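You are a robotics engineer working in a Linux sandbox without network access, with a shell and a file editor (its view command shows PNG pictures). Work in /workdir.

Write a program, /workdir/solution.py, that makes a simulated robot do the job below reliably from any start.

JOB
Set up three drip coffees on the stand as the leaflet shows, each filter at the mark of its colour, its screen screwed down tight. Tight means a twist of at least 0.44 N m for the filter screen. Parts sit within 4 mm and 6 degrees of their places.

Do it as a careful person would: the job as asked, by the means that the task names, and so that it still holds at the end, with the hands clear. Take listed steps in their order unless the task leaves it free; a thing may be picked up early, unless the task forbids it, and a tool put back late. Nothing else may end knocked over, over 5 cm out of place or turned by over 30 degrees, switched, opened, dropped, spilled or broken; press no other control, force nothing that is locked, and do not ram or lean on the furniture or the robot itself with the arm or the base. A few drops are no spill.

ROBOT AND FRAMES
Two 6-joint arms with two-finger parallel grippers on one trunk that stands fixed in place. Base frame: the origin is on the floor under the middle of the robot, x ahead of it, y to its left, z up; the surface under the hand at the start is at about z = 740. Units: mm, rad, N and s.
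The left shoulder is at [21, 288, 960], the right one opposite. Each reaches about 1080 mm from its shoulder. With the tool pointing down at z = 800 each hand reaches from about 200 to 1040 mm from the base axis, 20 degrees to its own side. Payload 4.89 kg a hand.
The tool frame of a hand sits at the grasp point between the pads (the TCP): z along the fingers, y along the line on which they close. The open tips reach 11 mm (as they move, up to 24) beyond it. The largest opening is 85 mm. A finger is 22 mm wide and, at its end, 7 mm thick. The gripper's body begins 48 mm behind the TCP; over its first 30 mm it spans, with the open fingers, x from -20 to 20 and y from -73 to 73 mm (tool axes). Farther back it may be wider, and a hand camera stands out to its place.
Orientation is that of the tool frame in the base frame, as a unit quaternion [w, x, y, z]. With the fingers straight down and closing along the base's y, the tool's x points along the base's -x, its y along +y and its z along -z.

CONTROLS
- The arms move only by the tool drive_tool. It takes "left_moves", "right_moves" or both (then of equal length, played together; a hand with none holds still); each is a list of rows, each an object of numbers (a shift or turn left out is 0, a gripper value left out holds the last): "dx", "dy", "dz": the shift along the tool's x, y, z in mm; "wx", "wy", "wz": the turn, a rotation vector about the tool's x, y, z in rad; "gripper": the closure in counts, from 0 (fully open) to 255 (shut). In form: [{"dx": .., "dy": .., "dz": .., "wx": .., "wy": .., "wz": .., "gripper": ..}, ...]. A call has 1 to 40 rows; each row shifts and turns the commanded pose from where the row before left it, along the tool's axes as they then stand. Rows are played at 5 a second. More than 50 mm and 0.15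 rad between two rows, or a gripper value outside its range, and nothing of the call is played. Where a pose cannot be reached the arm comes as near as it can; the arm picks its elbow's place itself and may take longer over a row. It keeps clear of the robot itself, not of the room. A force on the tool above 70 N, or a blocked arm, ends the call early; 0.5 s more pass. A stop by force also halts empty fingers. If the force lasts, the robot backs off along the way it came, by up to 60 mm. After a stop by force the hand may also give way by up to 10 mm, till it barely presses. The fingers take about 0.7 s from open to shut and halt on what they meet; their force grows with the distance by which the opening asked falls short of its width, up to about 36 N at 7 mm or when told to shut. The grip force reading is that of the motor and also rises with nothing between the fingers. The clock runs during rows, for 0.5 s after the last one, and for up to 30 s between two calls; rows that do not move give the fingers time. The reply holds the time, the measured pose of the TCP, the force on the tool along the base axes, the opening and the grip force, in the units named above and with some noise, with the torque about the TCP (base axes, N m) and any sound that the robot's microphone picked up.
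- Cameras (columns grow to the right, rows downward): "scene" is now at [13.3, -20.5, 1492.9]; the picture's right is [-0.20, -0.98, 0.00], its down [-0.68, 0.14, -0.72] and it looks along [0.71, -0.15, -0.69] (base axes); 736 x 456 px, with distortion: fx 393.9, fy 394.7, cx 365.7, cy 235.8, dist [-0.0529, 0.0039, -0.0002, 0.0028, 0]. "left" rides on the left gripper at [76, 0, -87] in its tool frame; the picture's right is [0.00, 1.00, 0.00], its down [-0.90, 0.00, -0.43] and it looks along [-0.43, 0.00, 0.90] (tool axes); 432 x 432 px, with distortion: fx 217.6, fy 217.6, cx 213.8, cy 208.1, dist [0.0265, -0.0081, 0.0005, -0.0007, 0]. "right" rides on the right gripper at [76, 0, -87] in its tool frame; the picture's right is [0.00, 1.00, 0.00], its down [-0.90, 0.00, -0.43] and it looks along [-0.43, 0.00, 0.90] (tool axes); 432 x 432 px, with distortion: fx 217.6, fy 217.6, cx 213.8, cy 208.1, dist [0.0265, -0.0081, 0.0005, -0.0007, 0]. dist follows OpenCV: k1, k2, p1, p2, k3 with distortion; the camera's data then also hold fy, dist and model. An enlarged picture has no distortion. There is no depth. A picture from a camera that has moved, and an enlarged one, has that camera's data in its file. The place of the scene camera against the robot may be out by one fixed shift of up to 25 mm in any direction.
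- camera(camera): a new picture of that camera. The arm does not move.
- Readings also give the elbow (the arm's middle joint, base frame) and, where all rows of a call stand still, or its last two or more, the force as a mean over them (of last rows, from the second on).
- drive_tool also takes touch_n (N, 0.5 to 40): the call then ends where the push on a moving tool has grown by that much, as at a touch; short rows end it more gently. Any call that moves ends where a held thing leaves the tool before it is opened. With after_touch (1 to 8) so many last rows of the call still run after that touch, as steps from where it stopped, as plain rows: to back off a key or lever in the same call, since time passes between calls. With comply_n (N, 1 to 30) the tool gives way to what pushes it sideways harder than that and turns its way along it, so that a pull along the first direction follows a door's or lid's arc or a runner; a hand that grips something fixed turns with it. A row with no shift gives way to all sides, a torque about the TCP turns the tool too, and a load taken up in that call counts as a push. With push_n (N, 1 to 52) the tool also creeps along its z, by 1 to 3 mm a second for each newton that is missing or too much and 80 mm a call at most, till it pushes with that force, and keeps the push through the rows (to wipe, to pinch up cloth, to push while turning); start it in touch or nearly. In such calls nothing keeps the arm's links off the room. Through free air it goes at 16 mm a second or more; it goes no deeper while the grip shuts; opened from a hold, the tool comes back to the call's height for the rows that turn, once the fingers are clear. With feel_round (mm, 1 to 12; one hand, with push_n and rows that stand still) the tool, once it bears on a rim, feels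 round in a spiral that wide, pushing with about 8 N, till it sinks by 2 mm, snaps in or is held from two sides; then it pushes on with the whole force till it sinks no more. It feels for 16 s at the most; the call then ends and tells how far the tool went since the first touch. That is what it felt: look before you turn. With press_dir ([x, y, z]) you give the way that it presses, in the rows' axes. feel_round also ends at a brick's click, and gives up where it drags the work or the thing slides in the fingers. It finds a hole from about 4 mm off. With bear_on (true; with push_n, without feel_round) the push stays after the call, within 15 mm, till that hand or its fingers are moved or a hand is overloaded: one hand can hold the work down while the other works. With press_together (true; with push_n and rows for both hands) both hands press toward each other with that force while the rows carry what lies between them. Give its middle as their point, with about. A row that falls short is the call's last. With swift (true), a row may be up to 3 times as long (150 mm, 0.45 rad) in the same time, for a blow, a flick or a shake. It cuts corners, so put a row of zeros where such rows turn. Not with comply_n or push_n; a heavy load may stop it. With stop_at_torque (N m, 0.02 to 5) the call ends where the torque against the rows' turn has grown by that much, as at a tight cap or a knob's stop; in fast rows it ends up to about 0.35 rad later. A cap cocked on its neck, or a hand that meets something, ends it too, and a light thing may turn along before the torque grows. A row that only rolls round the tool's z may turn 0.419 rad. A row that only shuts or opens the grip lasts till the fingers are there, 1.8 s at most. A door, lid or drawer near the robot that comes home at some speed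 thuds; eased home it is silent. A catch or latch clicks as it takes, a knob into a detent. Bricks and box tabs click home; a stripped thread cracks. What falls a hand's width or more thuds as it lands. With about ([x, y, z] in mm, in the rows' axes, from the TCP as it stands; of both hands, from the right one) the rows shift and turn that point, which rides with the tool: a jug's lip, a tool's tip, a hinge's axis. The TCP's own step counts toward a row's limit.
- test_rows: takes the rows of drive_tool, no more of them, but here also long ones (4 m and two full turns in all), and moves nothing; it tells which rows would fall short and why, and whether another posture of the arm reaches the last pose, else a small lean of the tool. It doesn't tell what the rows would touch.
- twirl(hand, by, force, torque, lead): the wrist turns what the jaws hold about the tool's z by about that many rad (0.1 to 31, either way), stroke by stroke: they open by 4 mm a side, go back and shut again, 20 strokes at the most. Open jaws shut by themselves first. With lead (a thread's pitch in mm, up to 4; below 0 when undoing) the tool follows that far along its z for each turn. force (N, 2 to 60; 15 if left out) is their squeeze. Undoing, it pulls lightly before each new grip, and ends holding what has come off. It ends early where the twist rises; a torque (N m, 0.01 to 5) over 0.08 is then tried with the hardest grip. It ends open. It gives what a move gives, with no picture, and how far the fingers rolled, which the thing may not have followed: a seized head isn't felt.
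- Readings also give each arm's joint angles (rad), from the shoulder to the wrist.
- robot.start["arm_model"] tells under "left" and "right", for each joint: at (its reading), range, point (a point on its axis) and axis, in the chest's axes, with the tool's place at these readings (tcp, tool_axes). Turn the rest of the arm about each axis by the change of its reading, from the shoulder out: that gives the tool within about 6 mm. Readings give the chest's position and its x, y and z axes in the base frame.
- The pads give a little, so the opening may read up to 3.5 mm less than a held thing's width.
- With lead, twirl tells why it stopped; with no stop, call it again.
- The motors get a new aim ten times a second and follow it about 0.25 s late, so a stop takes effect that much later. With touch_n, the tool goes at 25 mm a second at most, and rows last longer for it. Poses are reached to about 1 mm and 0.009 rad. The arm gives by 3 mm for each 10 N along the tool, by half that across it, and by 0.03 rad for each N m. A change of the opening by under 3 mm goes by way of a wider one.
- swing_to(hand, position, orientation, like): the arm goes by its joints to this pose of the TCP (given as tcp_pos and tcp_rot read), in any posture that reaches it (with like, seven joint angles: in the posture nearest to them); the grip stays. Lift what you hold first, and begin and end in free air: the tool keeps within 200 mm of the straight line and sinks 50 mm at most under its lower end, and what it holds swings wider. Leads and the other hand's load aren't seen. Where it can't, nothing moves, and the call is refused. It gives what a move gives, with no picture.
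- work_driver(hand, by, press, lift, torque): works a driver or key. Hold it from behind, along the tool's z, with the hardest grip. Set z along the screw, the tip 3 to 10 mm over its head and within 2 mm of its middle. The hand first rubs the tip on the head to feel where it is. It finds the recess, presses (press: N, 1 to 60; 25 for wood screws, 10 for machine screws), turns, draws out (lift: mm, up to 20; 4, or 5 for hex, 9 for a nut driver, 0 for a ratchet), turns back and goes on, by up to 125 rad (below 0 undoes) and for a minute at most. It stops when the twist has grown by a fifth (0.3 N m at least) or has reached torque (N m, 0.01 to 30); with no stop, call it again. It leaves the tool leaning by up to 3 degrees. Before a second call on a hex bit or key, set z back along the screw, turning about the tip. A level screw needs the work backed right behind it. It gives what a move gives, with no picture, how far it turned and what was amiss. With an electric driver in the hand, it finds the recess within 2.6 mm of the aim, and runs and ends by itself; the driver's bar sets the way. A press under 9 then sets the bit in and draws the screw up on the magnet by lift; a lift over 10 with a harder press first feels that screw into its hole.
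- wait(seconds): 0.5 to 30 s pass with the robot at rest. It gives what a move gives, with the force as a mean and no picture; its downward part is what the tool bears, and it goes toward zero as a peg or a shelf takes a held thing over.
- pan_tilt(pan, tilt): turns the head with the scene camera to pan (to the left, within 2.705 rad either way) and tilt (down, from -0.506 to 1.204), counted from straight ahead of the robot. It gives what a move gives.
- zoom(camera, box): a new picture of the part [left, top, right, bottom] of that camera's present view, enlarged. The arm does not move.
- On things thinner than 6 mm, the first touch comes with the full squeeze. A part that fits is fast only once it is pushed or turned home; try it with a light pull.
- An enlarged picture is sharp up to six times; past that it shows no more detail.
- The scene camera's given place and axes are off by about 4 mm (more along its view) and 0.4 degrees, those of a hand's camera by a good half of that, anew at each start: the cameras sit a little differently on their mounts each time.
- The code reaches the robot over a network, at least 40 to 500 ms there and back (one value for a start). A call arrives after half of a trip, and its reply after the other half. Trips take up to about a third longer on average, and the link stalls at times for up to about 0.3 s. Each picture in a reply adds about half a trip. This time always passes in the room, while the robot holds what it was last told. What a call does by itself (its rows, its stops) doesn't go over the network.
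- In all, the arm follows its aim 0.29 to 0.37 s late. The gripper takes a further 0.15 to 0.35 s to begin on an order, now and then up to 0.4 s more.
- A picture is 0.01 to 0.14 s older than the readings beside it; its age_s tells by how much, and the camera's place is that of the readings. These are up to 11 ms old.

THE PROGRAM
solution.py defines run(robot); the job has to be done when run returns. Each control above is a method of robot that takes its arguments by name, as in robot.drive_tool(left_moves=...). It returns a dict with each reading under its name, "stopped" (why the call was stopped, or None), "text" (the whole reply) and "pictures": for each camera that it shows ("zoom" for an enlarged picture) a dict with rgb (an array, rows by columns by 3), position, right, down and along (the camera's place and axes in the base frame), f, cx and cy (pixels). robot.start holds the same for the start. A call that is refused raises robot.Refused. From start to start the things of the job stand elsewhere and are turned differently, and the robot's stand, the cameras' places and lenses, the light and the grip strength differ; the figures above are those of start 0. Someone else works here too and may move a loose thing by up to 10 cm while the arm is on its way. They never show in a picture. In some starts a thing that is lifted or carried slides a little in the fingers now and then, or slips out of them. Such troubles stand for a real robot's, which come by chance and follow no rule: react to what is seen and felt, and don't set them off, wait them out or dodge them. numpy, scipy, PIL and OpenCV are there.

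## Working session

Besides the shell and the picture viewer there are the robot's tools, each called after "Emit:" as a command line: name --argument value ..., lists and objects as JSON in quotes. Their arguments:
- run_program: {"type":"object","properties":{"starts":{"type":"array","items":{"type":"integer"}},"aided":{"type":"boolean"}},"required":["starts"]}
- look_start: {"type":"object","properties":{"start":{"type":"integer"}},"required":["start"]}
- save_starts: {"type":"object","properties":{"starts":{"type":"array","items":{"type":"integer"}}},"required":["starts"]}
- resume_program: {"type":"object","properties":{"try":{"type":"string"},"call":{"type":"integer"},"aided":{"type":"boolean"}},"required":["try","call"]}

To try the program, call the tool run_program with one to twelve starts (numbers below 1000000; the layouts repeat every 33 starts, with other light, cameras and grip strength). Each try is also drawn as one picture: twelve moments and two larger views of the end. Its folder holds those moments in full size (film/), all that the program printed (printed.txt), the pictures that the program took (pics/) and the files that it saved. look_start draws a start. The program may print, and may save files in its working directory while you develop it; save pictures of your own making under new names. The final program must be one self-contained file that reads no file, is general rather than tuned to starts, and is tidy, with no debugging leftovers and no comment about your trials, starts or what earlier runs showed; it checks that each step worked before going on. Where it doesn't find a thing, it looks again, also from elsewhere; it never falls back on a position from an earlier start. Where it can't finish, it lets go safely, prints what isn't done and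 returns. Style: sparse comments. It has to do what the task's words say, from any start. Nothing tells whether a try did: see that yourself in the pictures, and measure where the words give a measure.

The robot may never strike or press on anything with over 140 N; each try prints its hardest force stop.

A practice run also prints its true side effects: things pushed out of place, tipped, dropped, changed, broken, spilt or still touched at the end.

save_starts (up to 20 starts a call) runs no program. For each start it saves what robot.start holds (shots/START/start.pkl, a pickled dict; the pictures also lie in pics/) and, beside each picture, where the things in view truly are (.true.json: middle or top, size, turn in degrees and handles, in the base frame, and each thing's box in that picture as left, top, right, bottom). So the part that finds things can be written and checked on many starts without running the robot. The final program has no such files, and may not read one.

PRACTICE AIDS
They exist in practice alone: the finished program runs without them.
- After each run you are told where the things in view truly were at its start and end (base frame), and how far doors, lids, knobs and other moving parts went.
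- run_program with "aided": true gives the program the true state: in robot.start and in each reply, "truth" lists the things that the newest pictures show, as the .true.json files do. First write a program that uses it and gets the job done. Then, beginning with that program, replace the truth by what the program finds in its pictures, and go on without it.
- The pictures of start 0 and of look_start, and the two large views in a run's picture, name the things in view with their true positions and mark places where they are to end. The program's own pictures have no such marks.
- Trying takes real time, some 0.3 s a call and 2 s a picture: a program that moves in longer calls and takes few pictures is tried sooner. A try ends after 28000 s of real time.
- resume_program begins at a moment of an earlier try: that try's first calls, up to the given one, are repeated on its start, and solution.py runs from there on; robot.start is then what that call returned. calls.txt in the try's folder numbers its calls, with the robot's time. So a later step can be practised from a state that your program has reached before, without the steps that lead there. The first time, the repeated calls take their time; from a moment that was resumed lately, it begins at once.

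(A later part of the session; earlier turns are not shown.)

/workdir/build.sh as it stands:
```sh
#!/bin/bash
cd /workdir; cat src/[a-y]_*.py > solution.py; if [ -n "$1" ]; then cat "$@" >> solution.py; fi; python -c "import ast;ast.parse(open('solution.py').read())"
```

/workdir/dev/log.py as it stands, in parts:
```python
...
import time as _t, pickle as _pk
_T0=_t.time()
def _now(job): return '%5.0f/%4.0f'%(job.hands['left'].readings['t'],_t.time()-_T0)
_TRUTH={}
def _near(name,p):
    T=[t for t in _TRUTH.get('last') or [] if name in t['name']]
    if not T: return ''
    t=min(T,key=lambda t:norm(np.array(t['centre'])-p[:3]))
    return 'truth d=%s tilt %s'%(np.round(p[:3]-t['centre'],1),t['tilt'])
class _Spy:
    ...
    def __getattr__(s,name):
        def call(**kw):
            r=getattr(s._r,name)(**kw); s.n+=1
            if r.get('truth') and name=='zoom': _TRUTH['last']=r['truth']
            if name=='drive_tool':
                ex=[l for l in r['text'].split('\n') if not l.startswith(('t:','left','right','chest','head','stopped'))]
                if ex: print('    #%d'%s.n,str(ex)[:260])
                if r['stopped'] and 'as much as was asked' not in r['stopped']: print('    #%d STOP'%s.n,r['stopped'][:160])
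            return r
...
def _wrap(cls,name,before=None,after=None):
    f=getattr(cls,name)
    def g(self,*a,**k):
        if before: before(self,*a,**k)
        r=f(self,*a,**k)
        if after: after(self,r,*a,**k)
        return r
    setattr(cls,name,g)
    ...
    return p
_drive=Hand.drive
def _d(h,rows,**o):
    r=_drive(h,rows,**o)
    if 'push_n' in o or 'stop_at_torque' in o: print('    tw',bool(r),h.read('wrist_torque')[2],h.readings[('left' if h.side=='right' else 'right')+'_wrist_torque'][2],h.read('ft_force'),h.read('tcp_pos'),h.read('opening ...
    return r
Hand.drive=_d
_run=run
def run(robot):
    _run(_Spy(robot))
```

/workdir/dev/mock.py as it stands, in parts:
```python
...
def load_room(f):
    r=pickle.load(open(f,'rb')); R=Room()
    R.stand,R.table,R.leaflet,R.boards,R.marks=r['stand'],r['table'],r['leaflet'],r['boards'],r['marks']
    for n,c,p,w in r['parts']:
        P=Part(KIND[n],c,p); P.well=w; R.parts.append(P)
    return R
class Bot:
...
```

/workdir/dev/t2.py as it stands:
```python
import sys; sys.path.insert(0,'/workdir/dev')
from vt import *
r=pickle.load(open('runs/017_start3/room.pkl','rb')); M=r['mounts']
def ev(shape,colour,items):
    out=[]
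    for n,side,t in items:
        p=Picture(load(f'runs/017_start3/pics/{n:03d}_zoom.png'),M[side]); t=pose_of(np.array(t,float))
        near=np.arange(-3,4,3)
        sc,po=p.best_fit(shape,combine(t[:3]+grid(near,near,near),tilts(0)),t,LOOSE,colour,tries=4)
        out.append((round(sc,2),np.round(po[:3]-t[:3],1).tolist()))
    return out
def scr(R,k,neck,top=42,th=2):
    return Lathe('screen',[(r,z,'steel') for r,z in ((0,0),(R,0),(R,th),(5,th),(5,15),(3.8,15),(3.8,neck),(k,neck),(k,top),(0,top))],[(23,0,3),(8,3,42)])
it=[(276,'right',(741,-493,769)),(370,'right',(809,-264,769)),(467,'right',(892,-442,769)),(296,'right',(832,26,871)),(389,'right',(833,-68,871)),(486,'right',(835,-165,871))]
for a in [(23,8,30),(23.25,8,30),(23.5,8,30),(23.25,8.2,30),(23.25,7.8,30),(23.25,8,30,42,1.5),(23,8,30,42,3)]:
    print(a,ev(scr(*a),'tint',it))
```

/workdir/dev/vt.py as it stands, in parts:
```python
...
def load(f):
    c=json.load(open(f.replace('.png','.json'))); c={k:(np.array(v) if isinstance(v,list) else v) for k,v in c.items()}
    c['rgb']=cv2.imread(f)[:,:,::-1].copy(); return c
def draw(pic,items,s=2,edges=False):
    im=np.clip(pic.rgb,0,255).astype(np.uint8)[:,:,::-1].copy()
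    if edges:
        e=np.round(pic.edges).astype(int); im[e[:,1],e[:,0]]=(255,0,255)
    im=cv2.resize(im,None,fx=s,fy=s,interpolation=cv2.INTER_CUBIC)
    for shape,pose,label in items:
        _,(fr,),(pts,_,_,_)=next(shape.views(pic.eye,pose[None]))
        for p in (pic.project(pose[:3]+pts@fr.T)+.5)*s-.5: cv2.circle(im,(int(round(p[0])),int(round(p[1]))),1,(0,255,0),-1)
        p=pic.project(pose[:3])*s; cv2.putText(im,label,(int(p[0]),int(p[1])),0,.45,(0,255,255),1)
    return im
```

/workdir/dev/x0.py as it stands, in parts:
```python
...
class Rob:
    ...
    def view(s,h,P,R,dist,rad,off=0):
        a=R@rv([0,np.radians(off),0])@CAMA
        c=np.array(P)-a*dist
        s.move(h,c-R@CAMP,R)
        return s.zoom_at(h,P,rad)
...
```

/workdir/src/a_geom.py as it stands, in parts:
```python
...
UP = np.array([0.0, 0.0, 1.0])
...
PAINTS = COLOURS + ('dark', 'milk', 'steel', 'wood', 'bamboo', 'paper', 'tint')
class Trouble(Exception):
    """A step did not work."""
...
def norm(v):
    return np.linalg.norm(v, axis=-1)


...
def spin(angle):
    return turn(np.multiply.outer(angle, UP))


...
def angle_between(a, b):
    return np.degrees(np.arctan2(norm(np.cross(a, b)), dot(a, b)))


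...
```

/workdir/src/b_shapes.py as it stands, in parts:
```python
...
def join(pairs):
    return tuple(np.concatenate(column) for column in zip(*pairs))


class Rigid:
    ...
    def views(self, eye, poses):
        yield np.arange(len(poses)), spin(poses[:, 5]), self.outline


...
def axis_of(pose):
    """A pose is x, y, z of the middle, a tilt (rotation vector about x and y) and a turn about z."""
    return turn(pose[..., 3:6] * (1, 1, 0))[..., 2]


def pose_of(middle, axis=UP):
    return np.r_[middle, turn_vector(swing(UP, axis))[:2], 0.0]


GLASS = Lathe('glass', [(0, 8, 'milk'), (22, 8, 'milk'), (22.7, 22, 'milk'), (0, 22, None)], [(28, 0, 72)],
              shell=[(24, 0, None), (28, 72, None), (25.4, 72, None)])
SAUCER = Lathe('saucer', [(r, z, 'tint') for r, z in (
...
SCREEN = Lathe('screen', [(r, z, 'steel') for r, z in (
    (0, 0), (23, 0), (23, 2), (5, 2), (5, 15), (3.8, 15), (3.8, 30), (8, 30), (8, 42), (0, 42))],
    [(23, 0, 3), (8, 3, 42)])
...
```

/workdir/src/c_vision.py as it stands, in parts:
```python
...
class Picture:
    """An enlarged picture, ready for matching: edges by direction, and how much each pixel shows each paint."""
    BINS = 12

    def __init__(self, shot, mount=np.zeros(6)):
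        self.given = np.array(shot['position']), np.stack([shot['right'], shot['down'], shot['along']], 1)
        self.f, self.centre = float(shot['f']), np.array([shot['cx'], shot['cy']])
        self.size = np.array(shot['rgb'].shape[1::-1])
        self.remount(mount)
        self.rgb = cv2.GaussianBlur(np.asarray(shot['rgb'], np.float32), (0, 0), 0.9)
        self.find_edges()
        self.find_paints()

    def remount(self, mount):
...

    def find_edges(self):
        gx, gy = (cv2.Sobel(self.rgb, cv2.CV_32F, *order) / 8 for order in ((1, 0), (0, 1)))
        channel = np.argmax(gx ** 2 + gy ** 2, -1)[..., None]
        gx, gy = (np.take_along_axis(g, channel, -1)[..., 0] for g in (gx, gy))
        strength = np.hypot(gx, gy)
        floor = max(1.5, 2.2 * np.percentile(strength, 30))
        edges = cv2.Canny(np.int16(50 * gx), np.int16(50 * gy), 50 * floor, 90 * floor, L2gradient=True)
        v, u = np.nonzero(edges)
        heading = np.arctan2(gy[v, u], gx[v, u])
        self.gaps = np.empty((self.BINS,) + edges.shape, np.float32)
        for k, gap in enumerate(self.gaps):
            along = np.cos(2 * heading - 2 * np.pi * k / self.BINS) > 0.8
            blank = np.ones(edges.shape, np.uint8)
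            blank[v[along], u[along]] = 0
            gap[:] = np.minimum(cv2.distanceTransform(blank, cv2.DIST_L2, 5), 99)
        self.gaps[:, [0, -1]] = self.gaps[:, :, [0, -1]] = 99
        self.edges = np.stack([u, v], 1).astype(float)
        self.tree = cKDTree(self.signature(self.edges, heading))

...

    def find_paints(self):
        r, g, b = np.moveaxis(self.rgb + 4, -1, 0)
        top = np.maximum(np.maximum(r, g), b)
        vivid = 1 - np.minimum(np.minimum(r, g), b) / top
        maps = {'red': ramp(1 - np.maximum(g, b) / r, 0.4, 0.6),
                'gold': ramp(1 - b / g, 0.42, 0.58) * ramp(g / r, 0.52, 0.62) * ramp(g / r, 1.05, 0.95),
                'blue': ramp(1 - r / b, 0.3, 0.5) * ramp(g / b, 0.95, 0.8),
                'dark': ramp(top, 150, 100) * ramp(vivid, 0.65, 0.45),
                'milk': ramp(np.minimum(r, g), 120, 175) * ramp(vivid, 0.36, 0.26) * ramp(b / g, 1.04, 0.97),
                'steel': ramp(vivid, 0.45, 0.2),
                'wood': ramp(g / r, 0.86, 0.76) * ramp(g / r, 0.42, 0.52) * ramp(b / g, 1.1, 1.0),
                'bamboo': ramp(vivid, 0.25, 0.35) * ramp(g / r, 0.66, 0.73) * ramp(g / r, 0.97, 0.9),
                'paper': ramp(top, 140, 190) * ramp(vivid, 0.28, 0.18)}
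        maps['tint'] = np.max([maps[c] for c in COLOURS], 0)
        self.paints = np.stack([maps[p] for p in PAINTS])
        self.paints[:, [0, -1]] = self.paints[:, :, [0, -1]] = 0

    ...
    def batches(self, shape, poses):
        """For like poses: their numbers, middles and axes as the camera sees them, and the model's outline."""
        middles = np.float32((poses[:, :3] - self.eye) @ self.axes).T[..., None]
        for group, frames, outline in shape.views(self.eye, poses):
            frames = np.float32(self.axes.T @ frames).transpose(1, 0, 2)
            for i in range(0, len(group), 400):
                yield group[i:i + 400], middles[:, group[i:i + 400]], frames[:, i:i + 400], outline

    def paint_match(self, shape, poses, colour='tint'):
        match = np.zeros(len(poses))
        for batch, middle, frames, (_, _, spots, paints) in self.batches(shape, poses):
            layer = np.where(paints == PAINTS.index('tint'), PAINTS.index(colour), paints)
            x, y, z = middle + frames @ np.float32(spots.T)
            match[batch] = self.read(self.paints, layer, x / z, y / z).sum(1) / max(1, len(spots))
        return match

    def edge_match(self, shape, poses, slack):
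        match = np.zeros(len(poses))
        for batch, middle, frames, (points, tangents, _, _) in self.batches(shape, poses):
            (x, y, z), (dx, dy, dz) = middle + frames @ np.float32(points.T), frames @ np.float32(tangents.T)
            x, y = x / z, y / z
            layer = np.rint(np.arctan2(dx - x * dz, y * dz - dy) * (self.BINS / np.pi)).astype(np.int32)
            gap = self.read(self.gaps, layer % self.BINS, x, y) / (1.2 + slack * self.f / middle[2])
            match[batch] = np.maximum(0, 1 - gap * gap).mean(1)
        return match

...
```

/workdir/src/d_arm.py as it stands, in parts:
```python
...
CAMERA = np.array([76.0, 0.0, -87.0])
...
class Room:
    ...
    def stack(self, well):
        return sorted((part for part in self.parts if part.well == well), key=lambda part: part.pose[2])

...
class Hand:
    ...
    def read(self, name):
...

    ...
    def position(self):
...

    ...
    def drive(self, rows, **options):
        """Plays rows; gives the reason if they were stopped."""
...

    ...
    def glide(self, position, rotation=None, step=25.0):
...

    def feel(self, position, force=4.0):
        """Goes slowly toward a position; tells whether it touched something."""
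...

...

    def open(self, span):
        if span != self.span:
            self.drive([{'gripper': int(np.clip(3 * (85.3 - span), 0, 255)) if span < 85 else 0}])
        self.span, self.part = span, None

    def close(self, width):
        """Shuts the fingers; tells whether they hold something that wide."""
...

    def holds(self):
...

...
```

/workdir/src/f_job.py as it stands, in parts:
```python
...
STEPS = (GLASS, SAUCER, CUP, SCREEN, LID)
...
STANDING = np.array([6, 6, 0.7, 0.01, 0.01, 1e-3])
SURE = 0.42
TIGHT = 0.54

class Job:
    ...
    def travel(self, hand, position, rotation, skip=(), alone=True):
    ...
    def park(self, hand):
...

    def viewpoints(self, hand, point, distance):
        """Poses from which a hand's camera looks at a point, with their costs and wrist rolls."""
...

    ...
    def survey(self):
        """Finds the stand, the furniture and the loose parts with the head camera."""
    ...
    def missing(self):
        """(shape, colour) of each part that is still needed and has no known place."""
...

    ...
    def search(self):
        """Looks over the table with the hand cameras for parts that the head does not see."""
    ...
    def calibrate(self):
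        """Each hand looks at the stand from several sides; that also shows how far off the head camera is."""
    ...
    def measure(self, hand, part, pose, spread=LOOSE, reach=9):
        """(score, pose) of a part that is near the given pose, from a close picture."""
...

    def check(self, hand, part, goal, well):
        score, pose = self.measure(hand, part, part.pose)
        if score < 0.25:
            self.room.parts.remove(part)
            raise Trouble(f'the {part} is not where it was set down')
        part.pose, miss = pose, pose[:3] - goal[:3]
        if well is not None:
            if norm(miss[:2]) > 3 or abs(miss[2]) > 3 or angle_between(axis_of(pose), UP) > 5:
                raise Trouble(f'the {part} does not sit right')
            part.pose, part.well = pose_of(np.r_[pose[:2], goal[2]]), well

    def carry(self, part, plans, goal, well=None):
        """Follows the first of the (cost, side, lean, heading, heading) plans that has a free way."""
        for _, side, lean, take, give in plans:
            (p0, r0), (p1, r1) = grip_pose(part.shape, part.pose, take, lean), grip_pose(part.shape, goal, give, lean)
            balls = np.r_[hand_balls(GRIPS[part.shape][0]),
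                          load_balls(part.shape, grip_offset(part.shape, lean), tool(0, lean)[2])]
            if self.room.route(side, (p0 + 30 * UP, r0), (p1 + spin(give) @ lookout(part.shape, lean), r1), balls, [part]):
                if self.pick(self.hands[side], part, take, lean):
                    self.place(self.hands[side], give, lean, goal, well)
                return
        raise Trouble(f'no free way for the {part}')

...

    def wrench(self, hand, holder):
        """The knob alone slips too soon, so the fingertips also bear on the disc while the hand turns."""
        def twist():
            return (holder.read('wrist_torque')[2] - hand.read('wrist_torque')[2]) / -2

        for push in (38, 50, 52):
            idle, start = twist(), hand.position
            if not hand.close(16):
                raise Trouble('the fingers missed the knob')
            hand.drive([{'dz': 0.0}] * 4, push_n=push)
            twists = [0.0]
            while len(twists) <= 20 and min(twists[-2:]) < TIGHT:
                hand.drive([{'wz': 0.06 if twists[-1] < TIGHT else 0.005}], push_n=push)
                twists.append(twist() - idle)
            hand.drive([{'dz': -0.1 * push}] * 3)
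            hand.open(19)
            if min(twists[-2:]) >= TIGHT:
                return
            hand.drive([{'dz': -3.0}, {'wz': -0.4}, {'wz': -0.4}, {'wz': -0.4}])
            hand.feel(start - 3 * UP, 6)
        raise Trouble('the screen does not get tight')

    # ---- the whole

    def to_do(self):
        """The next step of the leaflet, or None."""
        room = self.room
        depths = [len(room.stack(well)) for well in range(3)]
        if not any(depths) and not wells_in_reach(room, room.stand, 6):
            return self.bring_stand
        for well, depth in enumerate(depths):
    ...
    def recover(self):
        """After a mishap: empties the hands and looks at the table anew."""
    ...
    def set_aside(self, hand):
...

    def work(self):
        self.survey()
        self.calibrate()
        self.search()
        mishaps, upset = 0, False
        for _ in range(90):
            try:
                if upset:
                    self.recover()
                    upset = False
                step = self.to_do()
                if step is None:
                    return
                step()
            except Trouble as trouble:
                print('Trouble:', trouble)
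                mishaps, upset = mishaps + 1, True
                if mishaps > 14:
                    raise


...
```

```bash
cd /workdir && python - <<'E'
import re
def sub(f,a,b,n=1):
    s=open(f).read(); assert s.count(a)>=1,(f,a); open(f,'w').write(s.replace(a,b) if n==0 else s.replace(a,b,n))
sub('src/b_shapes.py',"(0, 0), (23, 0), (23, 2), (5, 2), (5, 15), (3.8, 15), (3.8, 30), (8, 30), (8, 42), (0, 42))],","(0, 0), (23.25, 0), (23.25, 2), (5, 2), (5, 15), (3.8, 15), (3.8, 30), (7.8, 30), (7.8, 42), (0, 42))],")
sub('src/b_shapes.py',"shell=[(24, 0, None), (28, 72, None), (25.4, 72, None)])","shell=[(24, 0, None), (27.85, 72, None), (25.3, 72, None)])")
f='src/c_vision.py'
sub(f,"""        self.rgb = cv2.GaussianBlur(np.asarray(shot['rgb'], np.float32), (0, 0), 0.9)
        self.find_edges()
        self.find_paints()
""","""        rgb = cv2.GaussianBlur(np.asarray(shot['rgb'], np.float32), (0, 0), 0.9)
        self.find_edges(rgb)
        self.find_paints(rgb)
""")
sub(f,"def find_edges(self):","def find_edges(self, rgb):")
sub(f,"cv2.Sobel(self.rgb,","cv2.Sobel(rgb,")
sub(f,"def find_paints(self):","def find_paints(self, rgb):")
sub(f,"np.moveaxis(self.rgb + 4","np.moveaxis(rgb + 4")
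sub(f,"np.empty((self.BINS,) + edges.shape, np.float32)","np.empty((self.BINS,) + edges.shape, np.uint8)")
sub(f,"np.minimum(cv2.distanceTransform(blank, cv2.DIST_L2, 5), 99)","np.minimum(self.FINE * cv2.distanceTransform(blank, cv2.DIST_L2, 5), 255)")
sub(f,"self.gaps[:, :, [0, -1]] = 99","self.gaps[:, :, [0, -1]] = 255")
sub(f,"    BINS = 12\n","    BINS, FINE = 12, 5\n")
sub(f,"np.stack([maps[p] for p in PAINTS])","np.stack([np.uint8(255 * maps[p]) for p in PAINTS])")
sub(f,".sum(1) / max(1, len(spots))",".sum(1) / (255 * max(1, len(spots)))")
sub(f,"x, y) / (1.2 + slack * self.f / middle[2])","x, y) / (self.FINE * (1.2 + slack * self.f / middle[2]))")
sub('src/d_arm.py',"""    def open(self, span):""","""    def ease(self):
        \"\"\"Draws back until the fingertips press no more.\"\"\"
        for _ in range(6):
            push = -(self.read('ft_force') @ self.rotation[:, 2])
            if push < 2.5:
                return
            self.drive([{'dz': -0.15 * push}] * 2 + [{'dz': 0.0}])

    def open(self, span):""")
f='src/f_job.py'
s=open(f).read()
a=s.index("    def wrench(self"); b=s.index("    # ---- the whole")
s=s[:a]+'''    def wrench(self, hand, holder):
        """The knob alone slips too soon, so the fingertips also bear on the disc while the hand turns."""
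        start, rotation = hand.position, hand.rotation
        for push in (42, 52, 52):
            if not hand.close(16):
                raise Trouble('the fingers missed the knob')
            hand.drive([{'dz': 0.0}] * 4, push_n=push)
            twists = [0.0]
            while len(twists) <= 20 and np.mean(twists[-2:]) < TIGHT:
                hand.drive([{'wz': 0.06 if twists[-1] < TIGHT else 0.01}], push_n=push)
                twists.append((hand.read('wrist_torque')[2] - holder.read('wrist_torque')[2]) / 2)
            hand.ease()
            hand.open(19)
            if np.mean(twists[-2:]) >= TIGHT:
                return
            hand.glide(hand.position + 3 * UP)
            hand.glide(start + 3 * UP, rotation)
            hand.feel(start - 3 * UP, 6)
        raise Trouble('the screen does not get tight')

'''+s[b:]
a=s.index("    def check(self"); b=s.index("    def carry(self")
s=s[:a]+'''    def check(self, hand, part, goal, well):
        score, pose = self.measure(hand, part, part.pose)
        if score < 0.25:
            self.room.parts.remove(part)
            raise Trouble(f'the {part} is not where it was set down')
        part.pose = pose
        if well is not None:
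            ray = pose[:3] - hand.position - hand.rotation @ CAMERA
            seated = pose[:3] + ray * (goal[2] - pose[2]) / ray[2]
            if norm(seated - goal[:3]) > 3 or pose[2] > goal[2] + 3 or angle_between(axis_of(pose), UP) > 5:
                raise Trouble(f'the {part} does not sit right')
            part.pose, part.well = pose_of(seated), well

'''+s[b:]
a=s.index("    def work(self")
s=s[:a]+'''    def review(self):
        """Checks from above that each stack still stands; what has gone from it counts as missing."""
        room = self.room
        views = [(hand, *self.viewpoints(hand, room.stand[:3] + 110 * UP, 250)) for hand in self.hands.values()]
        hand, positions, rotations, costs, _ = min(views, key=lambda view: view[3].min())
        self.travel(hand, positions[np.argmin(costs)], rotations[np.argmin(costs)])
        for well in range(3):
            for part in reversed(room.stack(well)):
                if self.measure(hand, part, part.pose, STANDING)[0] > 0.25:
                    break
                room.parts.remove(part)
            if len(room.stack(well)) < 4:
                self.tight.discard(well)

    def work(self):
        self.survey()
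        self.calibrate()
        self.search()
        mishaps, upset = 0, False
        for _ in range(90):
            try:
                if upset:
                    self.recover()
                    upset = False
                step = self.to_do()
                if step is None:
                    self.review()
                    if self.to_do() is None:
                        return
                    raise Trouble('a stack has come apart')
                step()
            except Trouble as trouble:
                print('Trouble:', trouble)
                mishaps, upset = mishaps + 1, True
                if mishaps > 8:
                    raise

    def leave(self):
        for hand in self.hands.values():
            try:
                if hand.part and hand.holds():
                    self.set_aside(hand)
                self.park(hand)
            except Trouble as trouble:
                print('Trouble:', trouble)

    def report(self):
        for well in range(3):
            depth = len(self.room.stack(well))
            undone = [shape.name for shape in STEPS[depth:]] + ['screwing down'] * (well not in self.tight)
            if undone:
                print(f'Not done at well {well + 1}:', ', '.join(undone))


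def run(robot):
    job = Job(robot)
    try:
        job.work()
    except (Trouble, robot.Refused) as trouble:
        print('Giving up:', trouble)
    job.leave()
    job.report()
'''
s=s.replace("TIGHT = 0.54","TIGHT = 0.53")
open(f,'w').write(s)
f='dev/log.py'
sub(f,"if r.get('truth') and name=='zoom': _TRUTH['last']=r['truth']","""if r.get('truth'):
                for t in r['truth']: _TRUTH.setdefault('all',{})[(t['name'],)+tuple(np.round(np.array(t['centre'][:2])/25))]=t
                _TRUTH['last']=r['truth']; _TRUTH['n']=s.n""")
sub(f,"h.read('tcp_pos'),h.read('opening'))\n    return r","h.read('tcp_pos'),h.read('opening'),_yaws(h))\n    return r")
sub(f,"_drive=Hand.drive","""def _yaws(h):
    return [(t['name'][-3:],t['yaw']) for t in _TRUTH.get('last') or [] if t['name'][-3:] in('een','cup') and norm(np.array(t['centre'][:2])-h.position[:2])<15],_TRUTH.get('n')
def _tell(j,r=None):
    print('  truth',[(t['name'],t['centre'],t['tilt']) for t in _TRUTH.get('last') or [] if t['tilt']>12 or t['centre'][2]<700])
_wrap(Job,'survey',after=_tell)
_wrap(Job,'review',before=lambda j:print(_now(j),'#%d REVIEW'%j.robot.n))
_drive=Hand.drive""")
sub(f,"    _run(_Spy(robot))","""    import resource
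    _run(_Spy(robot))
    print('\\n'*2+'cpu %.0f s, real %.0f s, peak %.0f MB'%(_t.process_time(),_t.time()-_T0,resource.getrusage(0).ru_maxrss/1e3))""")
sub('dev/vt.py',"    im=np.clip(pic.rgb,0,255)","    im=np.clip(pic.shot,0,255)")
E
cat >> dev/vt.py <<'E'
_P=Picture
def Picture(shot,*a):
    p=_P(shot,*a); p.shot=shot['rgb']; return p
E
./build.sh && python dev/t2.py | head -5 | tail -1; cat > dev/t3.py <<'E'
import sys,resource; sys.path.insert(0,'/workdir/dev')
from vt import *
print(resource.getrusage(0).ru_maxrss/1e3)
class B:
    def __init__(s,d,ns): s.start=pickle.load(open('shots/3/start.pkl','rb')); s.f=[f'{d}/pics/{n:03d}_zoom.png' for n in ns]
    def pan_tilt(s,**k): pass
    def zoom(s,**k): return {'pictures':{'zoom':load(s.f.pop(0))}}
j=Job(B('runs/017_start3',[5,6,7,8])); j.park=lambda h:None
t=time.time(); j.survey(); print(time.time()-t,j.missing(),j.room.table,resource.getrusage(0).ru_maxrss/1e3)
E
python dev/t3.py
```

```text
(23.25, 7.8, 30) [(np.float64(0.92), [-0.1, 0.4, 0.5]), (np.float64(0.91), [0.0, 0.2, 0.9]), (np.float64(0.87), [-0.1, 0.1, 0.5]), (np.float64(0.8), [-0.3, -0.1, -0.3]), (np.float64(0.6), [-0.4, 1.5, -0.8]), (np.float64(0.71), [-0.2, -0.0, -0.0])]
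94.32
21.127780437469482 [] [ 5.90639540e+02 -7.12729477e+01  7.39999951e+02 -4.86150228e-10
  1.15804529e-08  6.63540834e-04] 281.056
```

```bash
cd /workdir && python - <<'E'
def sub(f,a,b,n=1):
    s=open(f).read(); assert s.count(a)>=1,(f,a); open(f,'w').write(s.replace(a,b,n))
sub('src/b_shapes.py',"""        yield np.arange(len(poses)), spin(poses[:, 5]), self.outline
""","""        for group in np.array_split(np.arange(len(poses)), len(poses) // 20000 + 1):
            yield group, spin(poses[group, 5]), self.outline
""")
sub('src/c_vision.py',"""        middles = np.float32((poses[:, :3] - self.eye) @ self.axes).T[..., None]
        for group, frames, outline in shape.views(self.eye, poses):
""","""        for group, frames, outline in shape.views(self.eye, poses):
            middles = np.float32((poses[group, :3] - self.eye) @ self.axes).T[..., None]
""")
sub('src/c_vision.py',"middles[:, group[i:i + 400]]","middles[:, i:i + 400]")
E
./build.sh; python dev/t3.py; free -m; python - <<'E'
import sys,tracemalloc,resource; sys.path.insert(0,'/workdir/dev')
from mock import *
R=load_room('/workdir/runs/017_start3/room.pkl')
print(resource.getrusage(0).ru_maxrss/1e3)
j=Job(Bot()); j.room=R
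t=time.time(); c=j.costs(R.parts[0],R.parts[0].pose,False); print(time.time()-t,resource.getrusage(0).ru_maxrss/1e3)
E
```

```text
94.1
22.617465496063232 [] [ 5.90639540e+02 -7.12729477e+01  7.39999951e+02 -4.86150228e-10
  1.15804529e-08  6.63540834e-04] 199.716
               total        used        free      shared  buff/cache   available
Mem:            3987         287        3629          13         288        3700
Swap:              0           0           0
94.192
0.050002336502075195 101.976
```

```bash
cd /workdir && python - <<'E'
s=open('dev/log.py').read()
s=s.replace("_T0=_t.time()\n","""_T0=_t.time()
import builtins as _b
_LOG=open('log.txt','w')
def print(*a):
    _b.print(*a,file=_LOG,flush=True)
    if str(a[0]).startswith(('Trouble','Giving','Not done','cpu')): _b.print(*a)
""").replace("print('\\n'*2+'cpu","print('cpu")
open('dev/log.py','w').write(s)
E
./build.sh dev/log.py
```

```text
(no output)
```

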